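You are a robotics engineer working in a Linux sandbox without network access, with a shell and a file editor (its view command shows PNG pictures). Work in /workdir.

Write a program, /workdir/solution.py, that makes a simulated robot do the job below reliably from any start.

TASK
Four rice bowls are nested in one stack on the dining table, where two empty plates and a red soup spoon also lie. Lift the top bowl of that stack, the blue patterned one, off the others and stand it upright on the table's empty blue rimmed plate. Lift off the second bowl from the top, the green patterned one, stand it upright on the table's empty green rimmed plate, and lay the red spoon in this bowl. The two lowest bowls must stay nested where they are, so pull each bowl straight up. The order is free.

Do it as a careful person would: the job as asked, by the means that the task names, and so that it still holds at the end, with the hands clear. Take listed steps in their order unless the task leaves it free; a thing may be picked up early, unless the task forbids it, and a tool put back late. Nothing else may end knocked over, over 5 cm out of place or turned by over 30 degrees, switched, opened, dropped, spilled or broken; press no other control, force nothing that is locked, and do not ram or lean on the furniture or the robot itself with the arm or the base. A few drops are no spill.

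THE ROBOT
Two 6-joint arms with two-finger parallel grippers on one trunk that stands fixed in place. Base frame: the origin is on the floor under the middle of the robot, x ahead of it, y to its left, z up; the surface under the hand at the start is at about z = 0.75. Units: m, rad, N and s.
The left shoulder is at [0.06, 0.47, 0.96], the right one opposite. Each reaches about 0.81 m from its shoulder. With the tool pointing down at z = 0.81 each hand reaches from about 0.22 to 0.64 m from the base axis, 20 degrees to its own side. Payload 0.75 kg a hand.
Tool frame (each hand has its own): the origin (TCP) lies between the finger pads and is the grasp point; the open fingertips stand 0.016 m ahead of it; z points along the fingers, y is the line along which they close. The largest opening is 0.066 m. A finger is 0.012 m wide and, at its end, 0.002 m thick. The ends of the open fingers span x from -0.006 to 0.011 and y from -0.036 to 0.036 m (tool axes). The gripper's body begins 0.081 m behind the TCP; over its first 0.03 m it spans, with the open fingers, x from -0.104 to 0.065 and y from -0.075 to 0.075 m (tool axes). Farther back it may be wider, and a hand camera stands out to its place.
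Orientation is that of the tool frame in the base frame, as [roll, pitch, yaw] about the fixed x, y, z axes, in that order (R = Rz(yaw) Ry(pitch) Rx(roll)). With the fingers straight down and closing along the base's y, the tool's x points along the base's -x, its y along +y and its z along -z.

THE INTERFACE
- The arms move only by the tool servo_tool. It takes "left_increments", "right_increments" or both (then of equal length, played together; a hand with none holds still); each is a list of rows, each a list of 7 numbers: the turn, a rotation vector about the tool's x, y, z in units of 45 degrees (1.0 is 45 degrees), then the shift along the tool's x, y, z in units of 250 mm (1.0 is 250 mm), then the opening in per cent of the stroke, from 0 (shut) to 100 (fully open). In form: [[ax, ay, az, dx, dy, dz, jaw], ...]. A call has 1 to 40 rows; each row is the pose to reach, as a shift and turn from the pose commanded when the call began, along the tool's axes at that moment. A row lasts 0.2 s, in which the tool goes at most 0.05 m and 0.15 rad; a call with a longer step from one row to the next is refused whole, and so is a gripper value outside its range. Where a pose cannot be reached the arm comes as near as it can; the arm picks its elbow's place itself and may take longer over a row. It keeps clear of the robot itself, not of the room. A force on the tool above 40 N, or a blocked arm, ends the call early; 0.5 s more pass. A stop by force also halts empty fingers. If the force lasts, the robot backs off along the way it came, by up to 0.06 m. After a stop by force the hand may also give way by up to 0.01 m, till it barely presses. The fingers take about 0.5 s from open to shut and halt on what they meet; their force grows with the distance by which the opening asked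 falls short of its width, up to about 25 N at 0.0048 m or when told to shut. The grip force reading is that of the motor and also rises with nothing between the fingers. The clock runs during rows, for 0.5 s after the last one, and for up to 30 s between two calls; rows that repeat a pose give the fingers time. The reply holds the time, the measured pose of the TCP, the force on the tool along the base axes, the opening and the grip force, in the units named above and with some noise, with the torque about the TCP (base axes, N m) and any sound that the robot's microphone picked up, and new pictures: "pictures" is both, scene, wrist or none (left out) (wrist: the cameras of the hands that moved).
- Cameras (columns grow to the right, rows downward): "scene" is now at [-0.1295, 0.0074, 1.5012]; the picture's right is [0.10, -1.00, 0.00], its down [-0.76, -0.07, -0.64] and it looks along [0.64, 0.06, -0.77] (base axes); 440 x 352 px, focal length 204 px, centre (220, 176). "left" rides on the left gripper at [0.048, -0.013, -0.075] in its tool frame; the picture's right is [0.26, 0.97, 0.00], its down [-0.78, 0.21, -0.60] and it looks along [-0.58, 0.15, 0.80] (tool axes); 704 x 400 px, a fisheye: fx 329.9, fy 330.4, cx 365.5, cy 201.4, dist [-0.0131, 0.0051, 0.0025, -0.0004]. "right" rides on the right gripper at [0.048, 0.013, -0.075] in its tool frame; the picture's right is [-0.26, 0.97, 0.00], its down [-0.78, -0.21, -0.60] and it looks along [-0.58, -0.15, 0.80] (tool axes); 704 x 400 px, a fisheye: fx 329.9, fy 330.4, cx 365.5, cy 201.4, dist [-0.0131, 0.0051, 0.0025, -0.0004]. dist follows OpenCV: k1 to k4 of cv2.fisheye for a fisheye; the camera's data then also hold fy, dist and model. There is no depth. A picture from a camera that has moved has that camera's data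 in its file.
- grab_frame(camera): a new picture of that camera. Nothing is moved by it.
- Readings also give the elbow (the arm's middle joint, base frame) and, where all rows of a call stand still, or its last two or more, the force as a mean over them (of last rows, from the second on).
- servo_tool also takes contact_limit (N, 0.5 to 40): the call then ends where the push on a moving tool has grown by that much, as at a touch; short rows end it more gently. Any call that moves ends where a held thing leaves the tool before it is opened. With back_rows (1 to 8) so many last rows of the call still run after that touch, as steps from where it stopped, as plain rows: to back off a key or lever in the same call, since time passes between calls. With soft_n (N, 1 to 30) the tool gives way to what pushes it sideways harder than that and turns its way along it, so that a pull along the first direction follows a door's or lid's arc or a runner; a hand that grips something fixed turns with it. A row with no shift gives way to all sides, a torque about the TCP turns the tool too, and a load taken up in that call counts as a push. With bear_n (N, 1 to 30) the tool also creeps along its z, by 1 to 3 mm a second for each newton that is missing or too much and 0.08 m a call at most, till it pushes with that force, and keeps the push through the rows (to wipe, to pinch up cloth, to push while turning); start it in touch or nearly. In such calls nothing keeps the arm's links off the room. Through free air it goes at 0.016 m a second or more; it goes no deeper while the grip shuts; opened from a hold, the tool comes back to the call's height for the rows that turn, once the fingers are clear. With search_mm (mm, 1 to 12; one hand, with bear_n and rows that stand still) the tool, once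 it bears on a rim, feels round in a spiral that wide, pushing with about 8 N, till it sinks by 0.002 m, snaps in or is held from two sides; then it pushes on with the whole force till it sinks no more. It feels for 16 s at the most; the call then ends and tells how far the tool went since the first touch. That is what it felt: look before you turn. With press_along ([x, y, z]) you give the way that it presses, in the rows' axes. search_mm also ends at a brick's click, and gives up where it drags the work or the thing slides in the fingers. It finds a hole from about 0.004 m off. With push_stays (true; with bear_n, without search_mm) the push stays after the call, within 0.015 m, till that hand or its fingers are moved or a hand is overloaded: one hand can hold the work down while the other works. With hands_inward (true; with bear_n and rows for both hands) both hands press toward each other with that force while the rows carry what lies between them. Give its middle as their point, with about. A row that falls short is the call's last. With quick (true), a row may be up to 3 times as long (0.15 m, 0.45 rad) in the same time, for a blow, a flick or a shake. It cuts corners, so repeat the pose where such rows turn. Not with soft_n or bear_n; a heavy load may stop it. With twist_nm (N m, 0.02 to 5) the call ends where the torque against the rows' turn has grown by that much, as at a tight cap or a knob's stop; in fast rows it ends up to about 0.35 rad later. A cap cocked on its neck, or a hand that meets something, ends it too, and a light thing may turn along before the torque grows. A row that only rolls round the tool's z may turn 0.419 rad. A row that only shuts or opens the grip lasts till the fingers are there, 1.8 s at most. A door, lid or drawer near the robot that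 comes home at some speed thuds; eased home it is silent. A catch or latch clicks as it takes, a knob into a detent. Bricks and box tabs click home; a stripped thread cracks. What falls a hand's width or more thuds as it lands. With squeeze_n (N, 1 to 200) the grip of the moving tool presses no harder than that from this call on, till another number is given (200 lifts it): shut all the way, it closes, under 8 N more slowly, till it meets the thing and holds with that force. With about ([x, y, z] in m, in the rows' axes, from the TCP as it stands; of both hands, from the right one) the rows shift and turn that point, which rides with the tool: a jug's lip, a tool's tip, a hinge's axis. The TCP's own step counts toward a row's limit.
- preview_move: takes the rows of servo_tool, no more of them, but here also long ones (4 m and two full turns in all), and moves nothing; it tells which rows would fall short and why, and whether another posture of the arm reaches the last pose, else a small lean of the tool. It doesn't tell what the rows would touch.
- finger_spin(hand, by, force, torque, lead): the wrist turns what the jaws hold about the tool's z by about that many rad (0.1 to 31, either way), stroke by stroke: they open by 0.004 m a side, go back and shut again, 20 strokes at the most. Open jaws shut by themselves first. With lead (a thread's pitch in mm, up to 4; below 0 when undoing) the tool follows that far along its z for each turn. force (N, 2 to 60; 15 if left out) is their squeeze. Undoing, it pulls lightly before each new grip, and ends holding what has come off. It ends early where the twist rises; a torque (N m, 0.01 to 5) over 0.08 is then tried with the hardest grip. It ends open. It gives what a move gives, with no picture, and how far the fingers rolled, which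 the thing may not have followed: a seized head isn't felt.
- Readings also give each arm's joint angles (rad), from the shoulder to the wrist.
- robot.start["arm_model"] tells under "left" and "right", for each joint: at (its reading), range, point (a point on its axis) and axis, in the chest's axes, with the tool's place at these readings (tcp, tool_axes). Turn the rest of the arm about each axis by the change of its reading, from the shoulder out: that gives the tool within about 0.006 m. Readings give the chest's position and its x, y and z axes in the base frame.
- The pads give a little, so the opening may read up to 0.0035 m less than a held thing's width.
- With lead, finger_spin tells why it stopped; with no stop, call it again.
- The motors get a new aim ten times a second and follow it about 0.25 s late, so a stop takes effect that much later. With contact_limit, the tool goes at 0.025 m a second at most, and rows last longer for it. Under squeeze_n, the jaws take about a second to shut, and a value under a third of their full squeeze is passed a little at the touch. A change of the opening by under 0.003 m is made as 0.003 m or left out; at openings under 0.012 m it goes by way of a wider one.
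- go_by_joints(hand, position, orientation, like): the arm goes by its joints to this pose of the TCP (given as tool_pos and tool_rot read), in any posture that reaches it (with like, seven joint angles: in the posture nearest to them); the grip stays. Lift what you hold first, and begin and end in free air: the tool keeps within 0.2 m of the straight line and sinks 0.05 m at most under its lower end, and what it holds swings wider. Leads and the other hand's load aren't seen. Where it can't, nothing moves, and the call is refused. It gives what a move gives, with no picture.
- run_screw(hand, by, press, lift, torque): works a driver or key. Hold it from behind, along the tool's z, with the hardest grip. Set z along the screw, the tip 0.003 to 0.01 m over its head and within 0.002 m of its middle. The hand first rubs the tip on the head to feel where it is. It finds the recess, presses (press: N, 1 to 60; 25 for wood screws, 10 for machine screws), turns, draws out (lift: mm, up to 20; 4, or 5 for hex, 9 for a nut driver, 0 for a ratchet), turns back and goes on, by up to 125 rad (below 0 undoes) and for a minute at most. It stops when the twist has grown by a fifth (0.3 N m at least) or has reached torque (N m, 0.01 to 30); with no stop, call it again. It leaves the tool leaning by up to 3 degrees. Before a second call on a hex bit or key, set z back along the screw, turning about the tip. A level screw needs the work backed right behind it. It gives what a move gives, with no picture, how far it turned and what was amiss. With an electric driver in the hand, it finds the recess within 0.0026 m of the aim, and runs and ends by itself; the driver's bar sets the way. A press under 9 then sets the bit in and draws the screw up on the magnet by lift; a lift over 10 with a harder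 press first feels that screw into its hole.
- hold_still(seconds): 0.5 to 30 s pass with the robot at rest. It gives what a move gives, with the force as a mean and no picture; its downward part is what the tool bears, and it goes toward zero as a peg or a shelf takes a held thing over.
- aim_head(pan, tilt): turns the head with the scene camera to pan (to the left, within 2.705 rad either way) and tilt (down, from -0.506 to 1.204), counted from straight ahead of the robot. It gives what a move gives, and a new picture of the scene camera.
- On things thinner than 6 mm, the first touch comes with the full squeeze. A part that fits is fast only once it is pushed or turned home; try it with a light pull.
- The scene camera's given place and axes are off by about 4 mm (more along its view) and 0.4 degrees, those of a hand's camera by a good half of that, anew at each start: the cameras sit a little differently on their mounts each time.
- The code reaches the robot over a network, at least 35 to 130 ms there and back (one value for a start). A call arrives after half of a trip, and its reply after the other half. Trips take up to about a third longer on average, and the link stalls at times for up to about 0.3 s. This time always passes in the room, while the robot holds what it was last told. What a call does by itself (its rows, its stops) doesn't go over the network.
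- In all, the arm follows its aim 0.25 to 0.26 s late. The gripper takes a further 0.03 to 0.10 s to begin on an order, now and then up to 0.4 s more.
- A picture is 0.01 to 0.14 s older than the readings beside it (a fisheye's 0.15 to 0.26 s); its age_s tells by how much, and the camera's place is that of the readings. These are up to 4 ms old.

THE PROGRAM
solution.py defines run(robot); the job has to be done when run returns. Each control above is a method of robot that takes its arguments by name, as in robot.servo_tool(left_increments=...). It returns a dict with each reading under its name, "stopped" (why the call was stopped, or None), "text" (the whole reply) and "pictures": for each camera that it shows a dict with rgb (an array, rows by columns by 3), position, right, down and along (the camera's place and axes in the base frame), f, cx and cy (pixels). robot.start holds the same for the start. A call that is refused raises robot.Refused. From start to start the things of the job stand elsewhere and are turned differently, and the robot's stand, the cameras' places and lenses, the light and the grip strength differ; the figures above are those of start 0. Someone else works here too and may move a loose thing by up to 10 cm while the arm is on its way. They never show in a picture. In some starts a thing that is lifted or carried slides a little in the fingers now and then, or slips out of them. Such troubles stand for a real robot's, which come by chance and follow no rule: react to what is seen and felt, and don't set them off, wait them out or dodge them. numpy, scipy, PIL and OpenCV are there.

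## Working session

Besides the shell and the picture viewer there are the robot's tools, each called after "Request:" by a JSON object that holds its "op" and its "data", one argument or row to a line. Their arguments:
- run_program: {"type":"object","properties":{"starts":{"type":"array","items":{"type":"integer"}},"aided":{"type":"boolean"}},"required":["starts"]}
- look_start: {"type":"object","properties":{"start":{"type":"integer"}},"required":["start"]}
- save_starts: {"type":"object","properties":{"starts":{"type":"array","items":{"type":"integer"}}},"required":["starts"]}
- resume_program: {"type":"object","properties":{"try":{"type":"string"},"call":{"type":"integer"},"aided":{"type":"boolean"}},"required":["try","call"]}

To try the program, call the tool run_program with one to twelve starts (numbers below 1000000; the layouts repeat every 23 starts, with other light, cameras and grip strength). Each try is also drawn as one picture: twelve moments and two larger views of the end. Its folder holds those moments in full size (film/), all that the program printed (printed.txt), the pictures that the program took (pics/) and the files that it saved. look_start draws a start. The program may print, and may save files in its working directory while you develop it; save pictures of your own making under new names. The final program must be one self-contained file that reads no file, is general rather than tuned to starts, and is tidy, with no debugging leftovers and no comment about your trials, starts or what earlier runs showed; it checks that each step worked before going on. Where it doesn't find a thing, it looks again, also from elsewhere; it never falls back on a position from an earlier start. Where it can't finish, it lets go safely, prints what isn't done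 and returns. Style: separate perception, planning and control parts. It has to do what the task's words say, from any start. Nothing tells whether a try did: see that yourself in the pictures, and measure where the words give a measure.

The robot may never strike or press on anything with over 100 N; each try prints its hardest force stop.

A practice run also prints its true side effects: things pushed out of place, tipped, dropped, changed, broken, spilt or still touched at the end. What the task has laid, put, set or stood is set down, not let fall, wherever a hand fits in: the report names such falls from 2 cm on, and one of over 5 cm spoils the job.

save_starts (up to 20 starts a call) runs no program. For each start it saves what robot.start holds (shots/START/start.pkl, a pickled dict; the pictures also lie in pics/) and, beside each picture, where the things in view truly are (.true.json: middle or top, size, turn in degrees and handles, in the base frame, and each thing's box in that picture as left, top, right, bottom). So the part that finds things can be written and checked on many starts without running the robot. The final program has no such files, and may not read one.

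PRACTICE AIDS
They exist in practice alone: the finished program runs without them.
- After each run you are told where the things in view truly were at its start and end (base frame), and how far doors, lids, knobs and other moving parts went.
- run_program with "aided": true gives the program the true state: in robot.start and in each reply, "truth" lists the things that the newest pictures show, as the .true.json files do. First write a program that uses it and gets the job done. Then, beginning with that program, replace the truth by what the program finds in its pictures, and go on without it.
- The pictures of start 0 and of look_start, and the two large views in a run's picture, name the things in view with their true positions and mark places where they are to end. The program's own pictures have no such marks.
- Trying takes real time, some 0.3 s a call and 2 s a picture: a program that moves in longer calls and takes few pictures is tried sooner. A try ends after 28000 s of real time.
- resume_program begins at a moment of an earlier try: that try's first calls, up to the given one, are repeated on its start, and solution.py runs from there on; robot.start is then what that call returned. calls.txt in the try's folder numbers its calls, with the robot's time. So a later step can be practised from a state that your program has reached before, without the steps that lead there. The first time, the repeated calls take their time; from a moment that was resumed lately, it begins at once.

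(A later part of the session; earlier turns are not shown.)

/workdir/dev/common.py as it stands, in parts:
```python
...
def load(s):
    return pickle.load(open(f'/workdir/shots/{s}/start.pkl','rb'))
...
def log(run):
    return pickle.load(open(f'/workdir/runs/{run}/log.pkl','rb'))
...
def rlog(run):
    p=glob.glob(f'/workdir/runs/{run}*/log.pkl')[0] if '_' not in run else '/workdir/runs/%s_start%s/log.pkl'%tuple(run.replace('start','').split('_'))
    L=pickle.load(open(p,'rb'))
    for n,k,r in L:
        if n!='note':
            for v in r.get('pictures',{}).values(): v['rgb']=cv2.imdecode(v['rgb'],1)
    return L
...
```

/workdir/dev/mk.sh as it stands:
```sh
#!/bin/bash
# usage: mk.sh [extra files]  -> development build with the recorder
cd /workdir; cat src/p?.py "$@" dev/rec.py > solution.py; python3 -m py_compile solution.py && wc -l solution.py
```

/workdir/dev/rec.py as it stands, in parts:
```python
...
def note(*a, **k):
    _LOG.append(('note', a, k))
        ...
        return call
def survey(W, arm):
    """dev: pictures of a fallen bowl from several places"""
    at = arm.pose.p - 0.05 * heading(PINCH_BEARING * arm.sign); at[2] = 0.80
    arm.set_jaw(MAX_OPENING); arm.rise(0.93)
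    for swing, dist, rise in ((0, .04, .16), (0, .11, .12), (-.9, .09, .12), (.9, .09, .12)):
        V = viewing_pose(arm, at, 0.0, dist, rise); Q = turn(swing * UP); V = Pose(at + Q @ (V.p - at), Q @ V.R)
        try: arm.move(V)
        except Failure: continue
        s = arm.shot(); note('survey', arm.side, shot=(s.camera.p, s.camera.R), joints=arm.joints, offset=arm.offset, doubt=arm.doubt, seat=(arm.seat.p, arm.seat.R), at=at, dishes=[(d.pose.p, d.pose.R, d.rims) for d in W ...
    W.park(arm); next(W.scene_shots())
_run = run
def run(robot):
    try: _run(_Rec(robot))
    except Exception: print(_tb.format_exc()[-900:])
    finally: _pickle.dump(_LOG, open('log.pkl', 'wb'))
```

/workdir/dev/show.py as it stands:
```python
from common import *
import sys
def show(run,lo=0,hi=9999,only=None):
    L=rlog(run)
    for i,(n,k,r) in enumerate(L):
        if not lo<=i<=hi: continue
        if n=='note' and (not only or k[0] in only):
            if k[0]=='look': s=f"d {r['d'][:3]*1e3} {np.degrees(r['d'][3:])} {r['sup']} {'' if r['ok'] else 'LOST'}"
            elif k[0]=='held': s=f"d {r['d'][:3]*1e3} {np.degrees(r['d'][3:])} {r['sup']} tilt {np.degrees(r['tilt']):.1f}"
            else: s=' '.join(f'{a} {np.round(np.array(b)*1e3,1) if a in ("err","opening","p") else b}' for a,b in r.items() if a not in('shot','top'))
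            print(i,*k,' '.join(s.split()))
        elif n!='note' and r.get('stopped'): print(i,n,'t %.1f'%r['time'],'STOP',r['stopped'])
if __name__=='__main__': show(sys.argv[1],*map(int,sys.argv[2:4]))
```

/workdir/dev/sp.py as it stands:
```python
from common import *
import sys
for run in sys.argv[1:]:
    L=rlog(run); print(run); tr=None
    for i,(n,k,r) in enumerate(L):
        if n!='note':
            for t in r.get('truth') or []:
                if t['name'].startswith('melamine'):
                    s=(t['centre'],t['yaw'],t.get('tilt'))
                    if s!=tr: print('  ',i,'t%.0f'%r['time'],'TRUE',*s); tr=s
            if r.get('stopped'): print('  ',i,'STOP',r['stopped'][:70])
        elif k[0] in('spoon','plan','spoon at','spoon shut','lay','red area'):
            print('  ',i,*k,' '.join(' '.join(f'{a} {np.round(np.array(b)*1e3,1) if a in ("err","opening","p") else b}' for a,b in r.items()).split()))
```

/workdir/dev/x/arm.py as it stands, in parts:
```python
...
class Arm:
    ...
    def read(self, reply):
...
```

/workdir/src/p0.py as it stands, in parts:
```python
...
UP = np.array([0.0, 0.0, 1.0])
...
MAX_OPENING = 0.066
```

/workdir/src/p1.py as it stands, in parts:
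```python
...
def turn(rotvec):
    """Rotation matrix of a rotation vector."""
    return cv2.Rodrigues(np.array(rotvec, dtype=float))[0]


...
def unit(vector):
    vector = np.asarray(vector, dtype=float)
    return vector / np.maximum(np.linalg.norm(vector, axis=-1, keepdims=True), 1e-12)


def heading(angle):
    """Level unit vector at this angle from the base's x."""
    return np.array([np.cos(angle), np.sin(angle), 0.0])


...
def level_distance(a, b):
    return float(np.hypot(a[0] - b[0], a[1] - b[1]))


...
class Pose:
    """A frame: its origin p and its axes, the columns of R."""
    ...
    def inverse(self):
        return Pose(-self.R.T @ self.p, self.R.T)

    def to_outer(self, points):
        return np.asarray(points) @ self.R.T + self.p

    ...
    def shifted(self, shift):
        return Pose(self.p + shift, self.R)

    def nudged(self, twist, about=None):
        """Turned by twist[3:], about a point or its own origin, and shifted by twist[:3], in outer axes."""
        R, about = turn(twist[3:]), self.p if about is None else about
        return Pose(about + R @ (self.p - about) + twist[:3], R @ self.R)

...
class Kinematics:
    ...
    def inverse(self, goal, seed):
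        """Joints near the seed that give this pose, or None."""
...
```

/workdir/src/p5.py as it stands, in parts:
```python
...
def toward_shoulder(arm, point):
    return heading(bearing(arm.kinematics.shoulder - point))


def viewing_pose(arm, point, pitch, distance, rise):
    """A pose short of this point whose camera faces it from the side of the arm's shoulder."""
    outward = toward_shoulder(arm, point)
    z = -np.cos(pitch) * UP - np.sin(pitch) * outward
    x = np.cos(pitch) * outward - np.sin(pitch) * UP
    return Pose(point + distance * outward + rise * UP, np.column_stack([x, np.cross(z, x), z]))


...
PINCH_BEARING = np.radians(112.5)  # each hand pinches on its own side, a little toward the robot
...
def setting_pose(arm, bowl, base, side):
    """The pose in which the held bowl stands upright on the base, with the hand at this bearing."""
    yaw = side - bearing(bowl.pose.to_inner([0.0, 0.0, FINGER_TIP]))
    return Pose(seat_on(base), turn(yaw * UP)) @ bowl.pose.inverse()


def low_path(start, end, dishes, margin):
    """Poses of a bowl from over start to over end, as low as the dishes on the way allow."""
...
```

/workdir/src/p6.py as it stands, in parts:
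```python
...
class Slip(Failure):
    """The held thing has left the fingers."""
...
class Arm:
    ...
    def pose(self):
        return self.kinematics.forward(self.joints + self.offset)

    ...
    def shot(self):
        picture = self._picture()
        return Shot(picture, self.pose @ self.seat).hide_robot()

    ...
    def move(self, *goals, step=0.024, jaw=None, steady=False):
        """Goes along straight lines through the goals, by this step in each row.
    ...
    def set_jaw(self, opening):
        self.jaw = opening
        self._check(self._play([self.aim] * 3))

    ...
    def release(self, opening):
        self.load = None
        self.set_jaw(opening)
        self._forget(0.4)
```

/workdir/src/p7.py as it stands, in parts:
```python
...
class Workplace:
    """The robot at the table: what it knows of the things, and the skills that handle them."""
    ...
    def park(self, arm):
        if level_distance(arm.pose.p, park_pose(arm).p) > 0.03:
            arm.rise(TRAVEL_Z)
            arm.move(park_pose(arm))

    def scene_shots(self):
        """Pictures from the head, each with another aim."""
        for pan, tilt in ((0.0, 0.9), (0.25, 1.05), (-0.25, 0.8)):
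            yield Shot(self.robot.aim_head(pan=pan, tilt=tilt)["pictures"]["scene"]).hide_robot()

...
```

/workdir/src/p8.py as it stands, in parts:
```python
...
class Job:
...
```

Request:
{"op": "run_program", "data": {
  "starts": [7,9,19,14],
  "aided": true
}}

```text
start 7: the program ran to its end; ended at 194 s after 146 calls; force stops 0; side effects: none; picture: runs/024_start7/film.png
truly, at the start (base frame, m): blue flower rice bowl middle [0.42, 0.01, 0.81], turned 90.0 degrees; blue rimmed side plate middle [0.415, -0.155, 0.761], turned 90.0 degrees; green flower rice bowl middle [0.42, 0.01, 0.789], turned 90.0 degrees; green rimmed side plate middle [0.407, 0.175, 0.761], turned 98.0 degrees; melamine soup spoon middle [0.559, -0.027, 0.763], turned -103.0 degrees; red blessing rice bowl middle [0.42, 0.01, 0.8], turned 90.0 degrees; brown blessing rice bowl middle [0.42, 0.01, 0.779], turned 90.0 degrees; china soup spoon middle [0.428, -0.26, 0.763], turned -180.0 degrees; gas can lock lever middle [0.607, -0.082, 0.803], slid to 0.0 (shut 0.0, open 0.025); cassette stove knob middle [0.609, -0.14, 0.79], turned to 0.0 degrees (shut 0.0, open 160.0); green sauce dish middle [0.55, -0.29, 0.76], turned 90.0 degrees; red lacquer chopstick middle [0.47, 0.296, 0.753], turned -180.0 degrees; red lacquer chopstick middle [0.47, 0.31, 0.753], turned -180.0 degrees; stove gas cartridge middle [0.755, -0.142, 0.855], turned -90.0 degrees; clay hot pot middle [0.75, 0.02, 0.89], turned -180.0 degrees
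truly, at the end (base frame, m): blue flower rice bowl middle [0.416, -0.162, 0.784], turned 90.0 degrees; blue rimmed side plate middle [0.415, -0.155, 0.761], turned 90.0 degrees; green flower rice bowl middle [0.403, 0.176, 0.784], turned 86.0 degrees; green rimmed side plate middle [0.407, 0.175, 0.761], turned 98.0 degrees; melamine soup spoon middle [0.394, 0.152, 0.796], turned -110.0 degrees; red blessing rice bowl middle [0.415, 0.009, 0.789], turned 91.0 degrees; brown blessing rice bowl middle [0.415, 0.009, 0.779], turned 91.0 degrees; china soup spoon middle [0.428, -0.26, 0.763], turned -180.0 degrees; red lacquer chopstick middle [0.47, 0.31, 0.753], turned -180.0 degrees; red lacquer chopstick middle [0.47, 0.296, 0.753], turned -180.0 degrees; bamboo chopstick middle [0.47, -0.49, 0.753], turned -180.0 degrees; bamboo chopstick middle [0.47, -0.504, 0.753], turned -180.0 degrees; china soup spoon middle [0.428, 0.54, 0.763], turned -180.0 degrees; green sauce dish middle [0.55, -0.29, 0.76], turned 90.0 degrees; brown sauce dish middle [0.55, 0.51, 0.76], turned 90.0 degrees; cassette stove knob middle [0.609, -0.14, 0.79], turned to 0.0 degrees (shut 0.0, open 160.0)
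truly, parts that move: gas can lock lever slides from 0 (shut) to 25 (open) mm: 0 at the start, 0 to 0 on the way, 0 at the end; cassette stove knob turns from 0 (shut) to 160 (open) degrees: 0 at the start, 0 to 0 on the way, 0 at the end
Note: from the top the bowls are blue, red, green, brown; the red one is lifted aside and then nested in the lowest one.

start 9: the program ran to its end; ended at 59 s after 37 calls; force stops 1, the hardest at 40 N; side effects: none; picture: runs/024_start9/film.png
truly, at the start (base frame, m): blue flower rice bowl middle [0.42, 0.06, 0.81], turned 90.0 degrees; blue rimmed side plate middle [0.415, -0.105, 0.761], turned 90.0 degrees; green flower rice bowl middle [0.42, 0.06, 0.789], turned 90.0 degrees; green rimmed side plate middle [0.415, 0.23, 0.761], turned 90.0 degrees; melamine soup spoon middle [0.534, 0.048, 0.763], turned -114.0 degrees; red blessing rice bowl middle [0.42, 0.06, 0.8], turned 90.0 degrees; brown blessing rice bowl middle [0.42, 0.06, 0.779], turned 90.0 degrees; red lacquer chopstick middle [0.47, 0.346, 0.753], turned -180.0 degrees; red lacquer chopstick middle [0.47, 0.36, 0.753], turned -180.0 degrees; china soup spoon middle [0.428, -0.21, 0.763], turned -180.0 degrees; gas can lock lever middle [0.607, -0.032, 0.803], slid to 0.0 (shut 0.0, open 0.025); cassette stove knob middle [0.609, -0.09, 0.79], turned to 0.0 degrees (shut 0.0, open 160.0); green sauce dish middle [0.55, -0.24, 0.76], turned 90.0 degrees; china soup spoon middle [0.428, 0.59, 0.763], turned -180.0 degrees; brown sauce dish middle [0.55, 0.56, 0.76], turned 90.0 degrees; clay hot pot middle [0.75, 0.07, 0.89], turned 180.0 degrees
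truly, at the end (base frame, m): blue flower rice bowl middle [0.418, 0.059, 0.811], turned 91.0 degrees; blue rimmed side plate middle [0.415, -0.105, 0.761], turned 90.0 degrees; green flower rice bowl middle [0.418, 0.058, 0.789], turned 91.0 degrees; green rimmed side plate middle [0.415, 0.23, 0.761], turned 90.0 degrees; melamine soup spoon middle [0.534, 0.048, 0.763], turned -114.0 degrees; red blessing rice bowl middle [0.418, 0.058, 0.8], turned 91.0 degrees; brown blessing rice bowl middle [0.418, 0.058, 0.779], turned 91.0 degrees; red lacquer chopstick middle [0.47, 0.36, 0.753], turned -180.0 degrees; red lacquer chopstick middle [0.47, 0.346, 0.753], turned -180.0 degrees; bamboo chopstick middle [0.47, -0.44, 0.753], turned -180.0 degrees; china soup spoon middle [0.428, -0.21, 0.763], turned -180.0 degrees; bamboo chopstick middle [0.47, -0.454, 0.753], turned -180.0 degrees; green sauce dish middle [0.55, -0.24, 0.76], turned 90.0 degrees; china soup spoon middle [0.428, 0.59, 0.763], turned -180.0 degrees; brown sauce dish middle [0.55, 0.56, 0.76], turned 90.0 degrees; soy sauce cap middle [0.7, -0.47, 0.905], turned 110.0 degrees
truly, parts that move: gas can lock lever slides from 0 (shut) to 25 (open) mm: 0 at the start, 0 to 0 on the way, 0 at the end; cassette stove knob turns from 0 (shut) to 160 (open) degrees: 0 at the start, 0 to 0 on the way, 0 at the end
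Stopped: the thing slipped from the right hand.
Not done: the blue bowl upright on the blue rimmed plate.
Not done: the green bowl upright on the green rimmed plate.
Not done: the red spoon in the green bowl.

start 19: the program ran to its end; ended at 207 s after 144 calls; force stops 0; side effects: none; picture: runs/024_start19/film.png
truly, at the start (base frame, m): blue flower rice bowl middle [0.42, 0.01, 0.81], turned 90.0 degrees; blue rimmed side plate middle [0.415, -0.155, 0.761], turned 90.0 degrees; green flower rice bowl middle [0.42, 0.01, 0.789], turned 90.0 degrees; green rimmed side plate middle [0.415, 0.18, 0.761], turned 90.0 degrees; melamine soup spoon middle [0.544, -0.008, 0.763], turned 39.0 degrees; red blessing rice bowl middle [0.42, 0.01, 0.8], turned 90.0 degrees; brown blessing rice bowl middle [0.42, 0.01, 0.779], turned 90.0 degrees; china soup spoon middle [0.428, -0.26, 0.763], turned -180.0 degrees; gas can lock lever middle [0.607, -0.082, 0.803], slid to 0.0 (shut 0.0, open 0.025); cassette stove knob middle [0.609, -0.14, 0.79], turned to 0.0 degrees (shut 0.0, open 160.0); green sauce dish middle [0.55, -0.29, 0.76], turned 90.0 degrees; red lacquer chopstick middle [0.47, 0.296, 0.753], turned -180.0 degrees; red lacquer chopstick middle [0.47, 0.31, 0.753], turned -180.0 degrees
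truly, at the end (base frame, m): blue flower rice bowl middle [0.413, -0.16, 0.784], turned 89.0 degrees; blue rimmed side plate middle [0.415, -0.155, 0.761], turned 90.0 degrees; green flower rice bowl middle [0.419, 0.18, 0.784], turned 88.0 degrees; green rimmed side plate middle [0.415, 0.18, 0.761], turned 90.0 degrees; melamine soup spoon middle [0.438, 0.198, 0.795], turned 43.0 degrees; red blessing rice bowl middle [0.414, 0.006, 0.789], turned 90.0 degrees; brown blessing rice bowl middle [0.414, 0.006, 0.779], turned 90.0 degrees; china soup spoon middle [0.428, -0.26, 0.763], turned -180.0 degrees; red lacquer chopstick middle [0.47, 0.31, 0.753], turned -180.0 degrees; red lacquer chopstick middle [0.47, 0.296, 0.753], turned -180.0 degrees; bamboo chopstick middle [0.47, -0.49, 0.753], turned -180.0 degrees; bamboo chopstick middle [0.47, -0.504, 0.753], turned -180.0 degrees; china soup spoon middle [0.428, 0.54, 0.763], turned -180.0 degrees; green sauce dish middle [0.55, -0.29, 0.76], turned 90.0 degrees; brown sauce dish middle [0.55, 0.51, 0.76], turned 90.0 degrees; cassette stove knob middle [0.609, -0.14, 0.79], turned to 0.0 degrees (shut 0.0, open 160.0)
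truly, parts that move: gas can lock lever slides from 0 (shut) to 25 (open) mm: 0 at the start, 0 to 0 on the way, 0 at the end; cassette stove knob turns from 0 (shut) to 160 (open) degrees: 0 at the start, 0 to 0 on the way, 0 at the end
Note: from the top the bowls are blue, red, green, brown; the red one is lifted aside and then nested in the lowest one.

start 14: the program ran to its end; ended at 214 s after 154 calls; force stops 0; side effects: none; picture: runs/024_start14/film.png
truly, at the start (base frame, m): blue flower rice bowl middle [0.42, 0.06, 0.81], turned 89.0 degrees; blue rimmed side plate middle [0.415, -0.105, 0.761], turned 90.0 degrees; green flower rice bowl middle [0.42, 0.06, 0.789], turned 90.0 degrees; green rimmed side plate middle [0.472, 0.223, 0.761], turned -97.0 degrees; melamine soup spoon middle [0.566, 0.021, 0.763], turned 102.0 degrees; red blessing rice bowl middle [0.42, 0.06, 0.8], turned 90.0 degrees; brown blessing rice bowl middle [0.42, 0.06, 0.779], turned 90.0 degrees; china soup spoon middle [0.428, -0.21, 0.763], turned -180.0 degrees; gas can lock lever middle [0.607, -0.032, 0.803], slid to 0.0 (shut 0.0, open 0.025); cassette stove knob middle [0.609, -0.09, 0.79], turned to 0.0 degrees (shut 0.0, open 160.0); green sauce dish middle [0.55, -0.24, 0.76], turned 90.0 degrees; red lacquer chopstick middle [0.47, 0.346, 0.753], turned -180.0 degrees; red lacquer chopstick middle [0.47, 0.36, 0.753], turned -180.0 degrees; stove gas cartridge middle [0.755, -0.092, 0.855], turned -90.0 degrees; bamboo chopstick middle [0.47, -0.44, 0.753], turned -180.0 degrees
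truly, at the end (base frame, m): blue flower rice bowl middle [0.414, -0.106, 0.784], turned 90.0 degrees; blue rimmed side plate middle [0.415, -0.105, 0.761], turned 90.0 degrees; green flower rice bowl middle [0.47, 0.228, 0.784], turned 89.0 degrees; green rimmed side plate middle [0.472, 0.223, 0.761], turned -97.0 degrees; melamine soup spoon middle [0.488, 0.246, 0.795], turned 45.0 degrees; red blessing rice bowl middle [0.416, 0.056, 0.789], turned 90.0 degrees; brown blessing rice bowl middle [0.416, 0.056, 0.779], turned 90.0 degrees; red lacquer chopstick middle [0.47, 0.36, 0.753], turned -180.0 degrees; red lacquer chopstick middle [0.47, 0.346, 0.753], turned -180.0 degrees; bamboo chopstick middle [0.47, -0.44, 0.753], turned -180.0 degrees; bamboo chopstick middle [0.47, -0.454, 0.753], turned -180.0 degrees; china soup spoon middle [0.428, -0.21, 0.763], turned -180.0 degrees; china soup spoon middle [0.428, 0.59, 0.763], turned -180.0 degrees; green sauce dish middle [0.55, -0.24, 0.76], turned 90.0 degrees; brown sauce dish middle [0.55, 0.56, 0.76], turned 90.0 degrees; soy sauce cap middle [0.7, -0.47, 0.905], turned 110.0 degrees
truly, parts that move: gas can lock lever slides from 0 (shut) to 25 (open) mm: 0 at the start, 0 to 0 on the way, 0 at the end; cassette stove knob turns from 0 (shut) to 160 (open) degrees: 0 at the start, 0 to 0 on the way, 0 at the end
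Note: from the top the bowls are blue, red, green, brown; the red one is lifted aside and then nested in the lowest one.
```

```bash
cd /workdir/dev; python3 show.py 024_9 22 60; python3 - <<'E'
from common import *
L=rlog('024_9')
np.set_printoptions(precision=3,suppress=True,linewidth=200)
for i,(n,k,r) in enumerate(L):
    if 22<=i<=46 and n=='servo_tool': print(i,len(k['right_increments']),np.array(r['right_tool_pos']),np.array(r['right_wrist_force']),r['right_opening'],np.array(r['right_joint angles']),[ (t['centre'],t['tilt']) for t in r['truth'] if t['name'].startswith('blue flower')])
    if n=='servo_tool' and r['stopped']: print(r['text'][:500])
E
python3 sp.py 024_7 024_19 024_14 | grep -v TRUE | cut -c1-130
```

```text
23 look right d [ 0. -0. -1.3] [0. 0.2 0. ] [(108, 110), (93, 93), (37, 37)]
26 look right d [ 0.1 -0.2 0.9] [-0. -0.1 -0. ] [(92, 93), (97, 98), (32, 33)]
29 look right d [ 0.1 -0.3 -0.2] [ 0. 0.1 -0.1] [(89, 90), (104, 106), (27, 27)]
32 look right d [-0.1 -0.1 -0.4] [-0. 0. -0.] [(88, 88), (105, 106), (24, 24)]
34 pinch err [-0.9 1. -1.2]
37 shut err [-1.6 1.5 -2.5] opening 2.9
39 servo_tool t 40.2 STOP stopped in row 4 (right hand): the held thing left the tool; the commanded pose is now the measured one
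44 survey right joints [ 1. 0.6 1.1 -0.1 1.4 0. ] offset [-0. -0. 0. 0.1 0. -0. ] doubt [[ 0. -0. 0. -0. -0. 0.] [-0. 0. -0. 0. 0. -0.] [ 0. -0. 0. -0. -0. 0.] [-0. 0. -0. 0. 0. -0.] [-0. 0. -0. 0. 0. -0.] [ 0. -0. 0. -0. -0. 0.]] seat (array([ 0. , 0. , -0.1]), array([[-0.3, -0.8, -0.6], [ 1. , -0.2, -0.2], [-0. , -0.6, 0.8]])) at [0.4 0. 0.8] dishes [(array([0.4, 0.1, 0.8]), array([[1., 0., 0.], [0., 1., 0.], [0., 0., 1.]]), [(0.0567, 0.0567), (0.0567, 0.0673), (0.0567, 0.0779)]), (array([ 0.4, -0.1, 0.8]), array([[1., 0., 0.], [0., 1., 0.], [0., 0., 1.]]), [(0.0797, 0.0205)]), (array([0.4, 0.2, 0.8]), array([[1., 0., 0.], [0., 1., 0.], [0., 0., 1.]]), [(0.0797, 0.0205)])]
47 survey right joints [ 1.1 1. 0.5 -0.1 1.7 1.1] offset [-0. -0. 0. 0.1 0. -0. ] doubt [[ 0. -0. 0. -0. -0. 0.] [-0. 0. -0. 0. 0. -0.] [ 0. -0. 0. -0. -0. 0.] [-0. 0. -0. 0. 0. -0.] [-0. 0. -0. 0. 0. -0.] [ 0. -0. 0. -0. -0. 0.]] seat (array([ 0. , 0. , -0.1]), array([[-0.3, -0.8, -0.6], [ 1. , -0.2, -0.2], [-0. , -0.6, 0.8]])) at [0.4 0. 0.8] dishes [(array([0.4, 0.1, 0.8]), array([[1., 0., 0.], [0., 1., 0.], [0., 0., 1.]]), [(0.0567, 0.0567), (0.0567, 0.0673), (0.0567, 0.0779)]), (array([ 0.4, -0.1, 0.8]), array([[1., 0., 0.], [0., 1., 0.], [0., 0., 1.]]), [(0.0797, 0.0205)]), (array([0.4, 0.2, 0.8]), array([[1., 0., 0.], [0., 1., 0.], [0., 0., 1.]]), [(0.0797, 0.0205)])]
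48 servo_tool t 52.1 STOP stopped in row 6 (right hand): the force on the tool passed its limit at 40 N (the readings are from after the stop); the commanded pose is now the measured one
24 6 [0.394 0.013 0.885] [-2.8 -3.   3.5] 0.0338 [0.962 0.691 0.    1.141 0.019 1.002 1.318] [([0.42, 0.06, 0.81], 0)]
27 3 [0.394 0.015 0.864] [3.3 5.6 6.4] 0.0338 [0.962 0.714 0.    1.175 0.023 0.935 1.312] [([0.42, 0.06, 0.81], 0)]
30 5 [0.393 0.015 0.851] [4.5 5.1 5.6] 0.0338 [0.963 0.73  0.    1.192 0.024 0.902 1.312] [([0.42, 0.06, 0.81], 0)]
33 4 [0.392 0.017 0.846] [2.8 4.7 6.2] 0.0338 [0.965 0.738 0.    1.196 0.023 0.888 1.312] [([0.42, 0.06, 0.81], 0)]
35 3 [0.392 0.016 0.844] [-2.4 -5.6  3. ] 0.0119 [0.969 0.74  0.    1.197 0.017 0.888 1.312] [([0.42, 0.06, 0.81], 0)]
36 3 [0.391 0.017 0.845] [-6.1 -8.6  3.5] 0.0029 [0.967 0.74  0.    1.196 0.024 0.887 1.306] [([0.418, 0.058, 0.811], 2)]
38 7 [0.392 0.015 0.856] [ -1.8  -2.9 -11.2] 0.0025 [0.969 0.735 0.    1.162 0.012 0.949 1.314] [([0.417, 0.055, 0.818], 3)]
39 17 [0.392 0.015 0.91 ] [ 8.7 12.5  3.7] 0.0 [0.967 0.67  0.    1.094 0.009 1.07  1.323] [([0.418, 0.059, 0.811], 1)]
time: 40.2
left_tool_pos: [0.2921, 0.3538, 1.0262]
left_tool_rot: [-3.117, -0.031, -3.103]
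left_wrist_force: [-1.9, -0.7, -2.2]
left_wrist_torque: [-0.01, -0.3, 0.07]
left_opening: 0.0659
left_gripper_force: 0.1
left_joint angles: [0.436, -0.309, 0.0, 2.007, 0.037, 1.461, 0.469]
left_elbow: [0.0289, 0.4851, 1.264]
right_tool_pos: [0.3922, 0.0152, 0.9098]
right_tool_rot: [2.842, 0.066, 2.771]
right_wrist_force: [8.7, 12.5, 3.7]
right_wrist_torque: [-0.37, 0.21, 0.0]
right_opening: 0.0
right_gripp
40 3 [0.392 0.015 0.91 ] [-5.1 -8.7 -2.6] 0.0659 [0.967 0.67  0.    1.094 0.007 1.072 1.323] [([0.418, 0.059, 0.811], 1)]
41 3 [0.393 0.015 0.933] [ -2.7  -3.1 -10.5] 0.0659 [0.967 0.654 0.    1.047 0.007 1.129 1.33 ] [([0.418, 0.059, 0.811], 1)]
42 18 [ 0.35  -0.032  0.917] [14.8 22.7 -0.2] 0.0659 [ 1.011  0.62   0.     1.131 -0.066  1.354  0.038] [([0.418, 0.059, 0.811], 1)]
45 12 [0.321 0.054 0.922] [-14.8 -32.2  -7. ] 0.0659 [ 1.131  0.956  0.     0.494 -0.065  1.651  1.061] [([0.418, 0.059, 0.811], 1)]
time: 52.1
left_tool_pos: [0.2923, 0.3541, 1.0265]
left_tool_rot: [-3.117, -0.031, -3.102]
left_wrist_force: [-0.7, -0.8, -0.7]
left_wrist_torque: [-0.01, -0.15, 0.01]
left_opening: 0.0659
left_gripper_force: 0.1
left_joint angles: [0.435, -0.309, 0.0, 2.007, 0.037, 1.463, 0.469]
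left_elbow: [0.0289, 0.4851, 1.264]
right_tool_pos: [0.3418, 0.0412, 0.9149]
right_tool_rot: [-3.112, 0.068, -2.754]
right_wrist_force: [-12.1, -24.8, -6.4]
right_wrist_torque: [0.41, -0.11, 0.09]
right_opening: 0.0659

024_7
   104 spoon q (np.float64(0.79), 95, 96) p [551. -18.5 750. ] yaw -103 err [-0.1 -0.1 0. ]
   105 plan right cost 0.86
   109 spoon q (np.float64(0.86), 94, 96) p [548.5 -19.6 750. ] yaw -102 err [ 0.2 -0.9 0.5]
   113 spoon q (np.float64(0.88), 92, 93) p [549.4 -20.1 750. ] yaw -102 err [ 0.6 -1.2 2. ]
   117 spoon q (np.float64(0.86), 73, 76) p [550. -21.1 750. ] yaw -102 err [ 0.5 -1.1 1.6]
   120 spoon at err [-1.4 1. -0.7]
   123 spoon shut err [-1. 1.5 0.6] opening 10.8
   133 lay err [-1.3 0. 2. ]
   141 red area area 900
   178 red area area 1468
024_19
   85 spoon q (np.float64(0.44), 87, 92) p [541.1 -4.9 750. ] yaw 39 err [-0.1 -0.1 0. ]
   86 plan right cost 1.32
   90 spoon q (np.float64(0.69), 72, 77) p [541.3 -2. 750. ] yaw 41 err [ 0.1 -0.1 0.1]
   94 spoon q (np.float64(0.55), 75, 80) p [541.2 -0.6 750. ] yaw 41 err [-0.1 -0.1 -0.1]
   98 spoon q (np.float64(0.45), 68, 68) p [538.4 -2.1 750. ] yaw 41 err [-0.7 -0.4 -3.2]
   101 spoon at err [ 0. -0.3 -0.3]
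   104 spoon shut err [-0.3 0.6 -0.1] opening 10.7
   114 lay err [ 2.4 -1. 1.4]Traceback (most recent call last):
  File "/workdir/dev/sp.py", line 10, in <module>
    if s!=tr: print('  ',i,'t%.0f'%r['time'],'TRUE',*s); tr=s
                                   ~^^^^^^^^
KeyError: 'time'
```

```bash
cd /workdir/dev; sed -i "s/print('  ',i,'t%.0f'%r\['time'\]/print('  ',i,'t%.0f'%r.get('time',0)/" sp.py; cat > g1.py <<'E'
from common import *
import glob,sys
for p in sorted(glob.glob('/workdir/runs/0[12][0-9]_start*/log.pkl'),key=lambda p:(int(p.split('start')[1].split('/')[0]),p)):
    run=p.split('/')[3]
    if int(run[:3])<int(sys.argv[1]): continue
    L=pickle.load(open(p,'rb')); out=[]
    for i,(n,k,r) in enumerate(L):
        if n=='note' and k[0]=='shut' and 0.001<r['opening']<0.0045:
            j=i
            while L[j][0]!='servo_tool': j-=1
            side='left' if 'left_increments' in L[j][1] else 'right'; s='%s F%.0f z%+.1f o%.1f'%(side[0],L[j][2][side+'_gripper_force'],r['err'][2]*1e3,r['opening']*1e3)
            for n2,k2,r2 in L[i:]:
                if n2=='servo_tool' and side+'_increments' in k2:
                    if k2[side+'_increments'][-1][6]>0: break
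                    o='%.1f'%(r2[side+'_opening']*1e3)
                    if not s.endswith(o): s+='>'+o
                    if r2['stopped']: s+='!!'; break
            out.append(s)
    if out: print(run[:3]+'_'+run[9:],' | '.join(out))
E
python3 g1.py 17
```

```text
018_0 r F25 z-2.1 o3.1>2.6 | l F25 z+1.1 o3.1>2.6 | r F25 z+0.2 o2.9>2.6>2.9>2.6>2.9
022_0 r F25 z-1.7 o3.1>2.6 | r F24 z+0.6 o2.9>2.6>2.9
023_0 r F25 z-2.3 o3.1>2.6 | r F25 z-2.4 o3.1>2.6>2.9 | l F25 z-1.1 o2.9>2.6>2.9 | r F25 z-0.2 o2.9>2.6
017_1 r F33 z-0.3 o2.8>2.4 | l F33 z-0.3 o2.8>2.4
017_2 r F33 z-1.9 o3.4>2.9 | r F33 z-1.1 o2.9>2.5 | l F33 z-0.6 o2.9>2.5 | r F33 z+0.6 o2.7>2.5>2.9
017_3 r F33 z+0.1 o2.9>2.6 | r F33 z-0.6 o2.6 | r F33 z-1.1 o2.6
017_4 r F33 z-0.1 o3.7>3.2>2.7 | r F33 z-1.5 o2.7>2.5>0.0!!
019_4 r F33 z-2.1 o3.0>2.5
022_5 r F26 z-1.1 o2.9>2.6 | r F28 z+0.5 o2.9>2.6>0.0!!
017_6 r F33 z-1.6 o3.1>2.7 | r F34 z-0.5 o2.7 | l F33 z-0.7 o2.8>2.7 | r F33 z-0.2 o2.7
022_7 r F30 z-0.4 o2.7 | r F30 z-0.2 o2.7
023_7 r F30 z-1.6 o2.7 | r F30 z-1.2 o2.7
024_7 r F30 z-0.6 o2.7 | r F30 z-0.2 o2.7 | l F30 z+0.0 o2.7 | r F30 z-1.3 o2.7
021_8 r F33 z-0.3 o2.7>3.4>2.7 | r F33 z+0.1 o2.7 | l F33 z-0.9 o2.7>3.4>2.7 | l F33 z-0.8 o2.7
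023_9 r F33 z-2.3 o2.9>2.5>2.9 | r F33 z-2.7 o2.9>2.5
024_9 r F33 z-2.5 o2.9>2.5>0.0!!
021_13 r F34 z-0.6 o2.9>3.6>3.2>2.9>2.5 | r F33 z-1.6 o2.9 | l F33 z-1.1 o2.9>3.6>2.5 | l F33 z-0.5 o2.9
024_14 r F26 z-0.0 o2.9 | r F26 z-0.3 o2.9 | l F26 z-1.1 o2.9 | r F25 z+1.1 o2.9
024_19 r F32 z-0.9 o2.7>2.5 | r F32 z-1.7 o2.7>2.5 | l F32 z+0.1 o2.7>2.5 | r F32 z-1.2 o2.7>2.5
```

```bash
cd /workdir; sed -n 20,32p runs/024_start9/calls.txt | cut -c1-120; cat > solution.py <<'E'
import numpy as np
from scipy.spatial.transform import Rotation
def run(robot):
    r=robot.start
    R=Rotation.from_euler('xyz',r['right_tool_rot']).as_matrix(); up=R.T@np.array([0,0,1.])
    def rep(tag,r):
        print(tag,r['right_tool_pos'],r['right_opening'],r['right_gripper_force'],[(t['centre'],t['tilt']) for t in r['truth'] if t['name'].startswith('blue flower')],(r['stopped'] or '')[:60])
        return r['right_opening']>0.001
    for k in range(5):
        r=robot.servo_tool(right_increments=[[0,0,0,*(up*.003*j/.25),0] for j in (1,2,3,3)],pictures='scene')
        if not rep('up',r): return
    for n in (24,20,16,13,10,8,6,4,2):
        r=robot.servo_tool(right_increments=[[0,0,0,0,0,0,0]]*6,squeeze_n=n,pictures='scene')
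        if not rep(n,r): return
E
```

```text
20 30.4 s grab_frame
21 32.0 s servo_tool
22 32.1 s grab_frame
23 33.6 s servo_tool
24 35.0 s servo_tool
25 36.4 s servo_tool
26 38.4 s servo_tool
27 40.2 s servo_tool
28 41.8 s servo_tool
29 43.0 s servo_tool
30 47.2 s servo_tool
31 47.3 s grab_frame
32 50.3 s servo_tool
```

Request:
{"op": "resume_program", "data": {
  "try": "024_start9",
  "call": 25,
  "aided": true
}}

```text
start 9: the program ran to its end; ended at 60 s after 14 calls; force stops 0; side effects: guest bowl blue is still touched; picture: runs/025_start9/film.png
truly, at the start (base frame, m): blue flower rice bowl middle [0.42, 0.06, 0.81], turned 90.0 degrees; blue rimmed side plate middle [0.415, -0.105, 0.761], turned 90.0 degrees; green flower rice bowl middle [0.42, 0.06, 0.789], turned 90.0 degrees; green rimmed side plate middle [0.415, 0.23, 0.761], turned 90.0 degrees; melamine soup spoon middle [0.534, 0.048, 0.763], turned -114.0 degrees; red blessing rice bowl middle [0.42, 0.06, 0.8], turned 90.0 degrees; brown blessing rice bowl middle [0.42, 0.06, 0.779], turned 90.0 degrees; red lacquer chopstick middle [0.47, 0.346, 0.753], turned -180.0 degrees; red lacquer chopstick middle [0.47, 0.36, 0.753], turned -180.0 degrees; china soup spoon middle [0.428, -0.21, 0.763], turned -180.0 degrees; gas can lock lever middle [0.607, -0.032, 0.803], slid to 0.0 (shut 0.0, open 0.025); cassette stove knob middle [0.609, -0.09, 0.79], turned to 0.0 degrees (shut 0.0, open 160.0); green sauce dish middle [0.55, -0.24, 0.76], turned 90.0 degrees; china soup spoon middle [0.428, 0.59, 0.763], turned -180.0 degrees; brown sauce dish middle [0.55, 0.56, 0.76], turned 90.0 degrees; clay hot pot middle [0.75, 0.07, 0.89], turned 180.0 degrees
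truly, at the end (base frame, m): blue flower rice bowl middle [0.411, 0.05, 0.817], turned 92.0 degrees; blue rimmed side plate middle [0.415, -0.105, 0.761], turned 90.0 degrees; green flower rice bowl middle [0.413, 0.053, 0.789], turned 92.0 degrees; green rimmed side plate middle [0.415, 0.23, 0.761], turned 90.0 degrees; melamine soup spoon middle [0.534, 0.048, 0.763], turned -114.0 degrees; red blessing rice bowl middle [0.413, 0.053, 0.8], turned 92.0 degrees; brown blessing rice bowl middle [0.413, 0.053, 0.779], turned 92.0 degrees; cassette stove knob middle [0.609, -0.09, 0.79], turned to 0.0 degrees (shut 0.0, open 160.0); china soup spoon middle [0.428, -0.21, 0.763], turned -180.0 degrees; green sauce dish middle [0.55, -0.24, 0.76], turned 90.0 degrees; red lacquer chopstick middle [0.47, 0.36, 0.753], turned -180.0 degrees; red lacquer chopstick middle [0.47, 0.346, 0.753], turned -180.0 degrees; clay hot pot middle [0.75, 0.07, 0.89], turned 180.0 degrees; cassette stove middle [0.75, 0.03, 0.802], turned -90.0 degrees; stove gas cartridge middle [0.755, -0.092, 0.855], turned -90.0 degrees; china soup spoon middle [0.428, 0.59, 0.763], turned -180.0 degrees
truly, parts that move: gas can lock lever slides from 0 (shut) to 25 (open) mm: 0 at the start, 0 to 0 on the way, 0 at the end; cassette stove knob turns from 0 (shut) to 160 (open) degrees: 0 at the start, 0 to 0 on the way, 0 at the end
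up [0.3903, 0.0158, 0.8458] 0.0029 32.8 [([0.416, 0.056, 0.81], 0)] 
up [0.3893, 0.0142, 0.8476] 0.0029 32.7 [([0.415, 0.054, 0.811], 1)] 
up [0.3885, 0.0128, 0.8489] 0.0025 33.3 [([0.413, 0.053, 0.812], 2)] 
up [0.3877, 0.0119, 0.8518] 0.0025 32.8 [([0.412, 0.051, 0.813], 4)] 
up [0.3874, 0.0112, 0.8561] 0.0025 33.0 [([0.411, 0.05, 0.817], 5)] 
24 [0.3877, 0.0116, 0.8592] 0.0029 20.8 [([0.411, 0.051, 0.82], 5)] 
20 [0.3878, 0.0121, 0.8602] 0.0029 19.9 [([0.411, 0.051, 0.821], 5)] 
16 [0.3881, 0.0126, 0.8611] 0.0029 16.4 [([0.411, 0.052, 0.822], 5)] 
13 [0.3882, 0.0128, 0.8619] 0.0029 13.1 [([0.411, 0.052, 0.823], 5)] 
10 [0.3884, 0.0131, 0.8627] 0.0029 10.1 [([0.412, 0.052, 0.823], 5)] 
8 [0.3884, 0.0133, 0.8632] 0.0029 10.2 [([0.412, 0.052, 0.824], 5)] 
6 [0.3891, 0.0129, 0.8636] 0.0036 6.7 [([0.411, 0.05, 0.816], 11)] 
4 [0.3891, 0.0129, 0.864] 0.0036 6.2 [([0.411, 0.05, 0.816], 11)] 
2 [0.3886, 0.0132, 0.8644] 0.004 4.2 [([0.411, 0.05, 0.817], 11)]
```

```bash
cd /workdir; sed -i 's/up\*.003\*j/up*.006*j/' solution.py
```

```text
(no output)
```

Request:
{"op": "resume_program", "data": {
  "try": "024_start9",
  "call": 25,
  "aided": true
}}

```text
start 9: the program ran to its end; ended at 60 s after 14 calls; force stops 0; side effects: guest bowl blue is still touched; picture: runs/026_start9/film.png
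truly, at the start (base frame, m): blue flower rice bowl middle [0.42, 0.06, 0.81], turned 90.0 degrees; blue rimmed side plate middle [0.415, -0.105, 0.761], turned 90.0 degrees; green flower rice bowl middle [0.42, 0.06, 0.789], turned 90.0 degrees; green rimmed side plate middle [0.415, 0.23, 0.761], turned 90.0 degrees; melamine soup spoon middle [0.534, 0.048, 0.763], turned -114.0 degrees; red blessing rice bowl middle [0.42, 0.06, 0.8], turned 90.0 degrees; brown blessing rice bowl middle [0.42, 0.06, 0.779], turned 90.0 degrees; red lacquer chopstick middle [0.47, 0.346, 0.753], turned -180.0 degrees; red lacquer chopstick middle [0.47, 0.36, 0.753], turned -180.0 degrees; china soup spoon middle [0.428, -0.21, 0.763], turned -180.0 degrees; gas can lock lever middle [0.607, -0.032, 0.803], slid to 0.0 (shut 0.0, open 0.025); cassette stove knob middle [0.609, -0.09, 0.79], turned to 0.0 degrees (shut 0.0, open 160.0); green sauce dish middle [0.55, -0.24, 0.76], turned 90.0 degrees; china soup spoon middle [0.428, 0.59, 0.763], turned -180.0 degrees; brown sauce dish middle [0.55, 0.56, 0.76], turned 90.0 degrees; clay hot pot middle [0.75, 0.07, 0.89], turned 180.0 degrees
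truly, at the end (base frame, m): blue flower rice bowl middle [0.405, 0.037, 0.847], turned 96.0 degrees; blue rimmed side plate middle [0.415, -0.105, 0.761], turned 90.0 degrees; green flower rice bowl middle [0.413, 0.053, 0.789], turned 92.0 degrees; green rimmed side plate middle [0.415, 0.23, 0.761], turned 90.0 degrees; melamine soup spoon middle [0.534, 0.048, 0.763], turned -114.0 degrees; red blessing rice bowl middle [0.413, 0.053, 0.8], turned 92.0 degrees; brown blessing rice bowl middle [0.413, 0.053, 0.779], turned 92.0 degrees; cassette stove knob middle [0.609, -0.09, 0.79], turned to 0.0 degrees (shut 0.0, open 160.0); china soup spoon middle [0.428, -0.21, 0.763], turned -180.0 degrees; red lacquer chopstick middle [0.47, 0.36, 0.753], turned -180.0 degrees; red lacquer chopstick middle [0.47, 0.346, 0.753], turned -180.0 degrees; green sauce dish middle [0.55, -0.24, 0.76], turned 90.0 degrees; clay hot pot middle [0.75, 0.07, 0.89], turned 180.0 degrees; cassette stove middle [0.75, 0.03, 0.802], turned -90.0 degrees; stove gas cartridge middle [0.755, -0.092, 0.855], turned -90.0 degrees; china soup spoon middle [0.428, 0.59, 0.763], turned -180.0 degrees
truly, parts that move: gas can lock lever slides from 0 (shut) to 25 (open) mm: 0 at the start, 0 to 0 on the way, 0 at the end; cassette stove knob turns from 0 (shut) to 160 (open) degrees: 0 at the start, 0 to 0 on the way, 0 at the end
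up [0.3894, 0.0146, 0.8481] 0.0025 32.8 [([0.415, 0.055, 0.811], 2)] 
up [0.3877, 0.0116, 0.8517] 0.0025 32.7 [([0.412, 0.051, 0.813], 4)] 
up [0.3867, 0.0104, 0.8629] 0.0025 32.9 [([0.41, 0.049, 0.823], 5)] 
up [0.3878, 0.012, 0.8806] 0.0025 33.0 [([0.41, 0.052, 0.841], 5)] 
up [0.3889, 0.0138, 0.8992] 0.0025 33.1 [([0.411, 0.053, 0.86], 5)] 
24 [0.3885, 0.0139, 0.901] 0.0029 20.2 [([0.41, 0.054, 0.861], 5)] 
20 [0.3888, 0.0142, 0.9021] 0.0029 20.4 [([0.411, 0.054, 0.863], 5)] 
16 [0.3899, 0.0139, 0.9031] 0.0029 17.1 [([0.412, 0.054, 0.864], 5)] 
13 [0.3897, 0.0139, 0.9043] 0.0029 13.4 [([0.412, 0.054, 0.865], 5)] 
10 [0.3898, 0.0143, 0.9053] 0.0029 10.1 [([0.412, 0.054, 0.866], 5)] 
8 [0.3899, 0.0148, 0.9066] 0.0029 10.3 [([0.412, 0.054, 0.867], 5)] 
6 [0.3897, 0.0145, 0.907] 0.0032 6.7 [([0.412, 0.055, 0.867], 5)] 
4 [0.3891, 0.0154, 0.908] 0.004 6.6 [([0.41, 0.053, 0.864], 10)] 
2 [0.3891, 0.015, 0.9077] 0.0076 3.8 [([0.405, 0.037, 0.847], 34)]
```

```bash
cd /workdir; python3 - <<'E'
s=open('dev/rec.py').read()
a=s.index('def survey'); b=s.index('_run = run')
s=s[:a]+'''def survey(W, arm):
    """dev: pictures of a fallen bowl from several places"""
    at = arm.pose.p - 0.05 * heading(PINCH_BEARING * arm.sign); at[2] = 0.80
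    arm.set_jaw(MAX_OPENING); arm.rise(0.93)
    for swing, dist, rise in ((0, .03, .2), (0, .10, .13), (-.8, .07, .15), (.8, .07, .15), (-1.5, .06, .15), (1.5, .06, .15)):
        V = viewing_pose(arm, at, 0.0, dist, rise); Q = turn(swing * UP); V = Pose(at + Q @ (V.p - at), Q @ V.R)
        for lean in (0, .15, .3, .45):
            U = V.nudged(np.r_[0, 0, 0, lean * np.cross(UP, toward_shoulder(arm, at))], about=at)
            if np.linalg.norm(U.to_outer(arm.kinematics.wrist) - arm.kinematics.shoulder) < .57: break
        try: arm.move(U)
        except Failure: continue
        s = arm.shot(); note('survey', arm.side, shot=(s.camera.p, s.camera.R), joints=arm.joints, offset=arm.offset, doubt=arm.doubt, seat=(arm.seat.p, arm.seat.R), at=at, dishes=[(d.pose.p, d.pose.R, d.rims) for d in W.dishes])
    W.park(arm); next(W.scene_shots())
'''+s[b:]
open('dev/rec.py','w').write(s)
import sys; sys.path.insert(0,'dev')
from common import load
plan={23:(0,.025),24:(0,.04),25:(0,.055),26:(0,.07),27:(0,.085),28:(0,.10),29:(0,.115),30:(0,.13),31:(1,.04),32:(1,.075),33:(1,.105),34:(1,.125)}
key={tuple(round(v,3) for v in load(s)['left_tool_pos'][:2]):p for s,p in plan.items()}
open('dev/x/e11.py','w').write('''
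DROPS = %r
_set_bowl = Workplace.set_bowl
def set_bowl(self, arm, base, side):
    which, at = DROPS[tuple(round(v, 3) for v in self.robot.start["left_tool_pos"][:2])]
    self.count = getattr(self, "count", -1) + 1
    if self.count != which: return _set_bowl(self, arm, base, side)
    held = arm.load.pose; start = (arm.pose @ held).p
    path = [pose @ held.inverse() for pose in low_path(arm.pose @ held, setting_pose(arm, arm.load, base, side) @ held, self.dishes, 0.014)]
    k = min(range(len(path)), key=lambda i: abs(level_distance((path[i] @ held).p, start) - at))
    goal = path[k].shifted(unit((path[-1].p - path[0].p) * [1, 1, 0]) * (at - level_distance((path[k] @ held).p, start)))
    arm.move(path[0], *path[:max(k, 1)], goal)
    note('drop', at=(arm.pose @ held).p)
    arm.release(0.012)
    raise Slip("test")
Workplace.set_bowl = set_bowl
def read_stack(self): return ["blue", "red", "green", "brown"]
Job.read_stack = read_stack
''' % key); print(len(key))
E
dev/mk.sh dev/x/e11.py
```

```text
12
1502 solution.py
```

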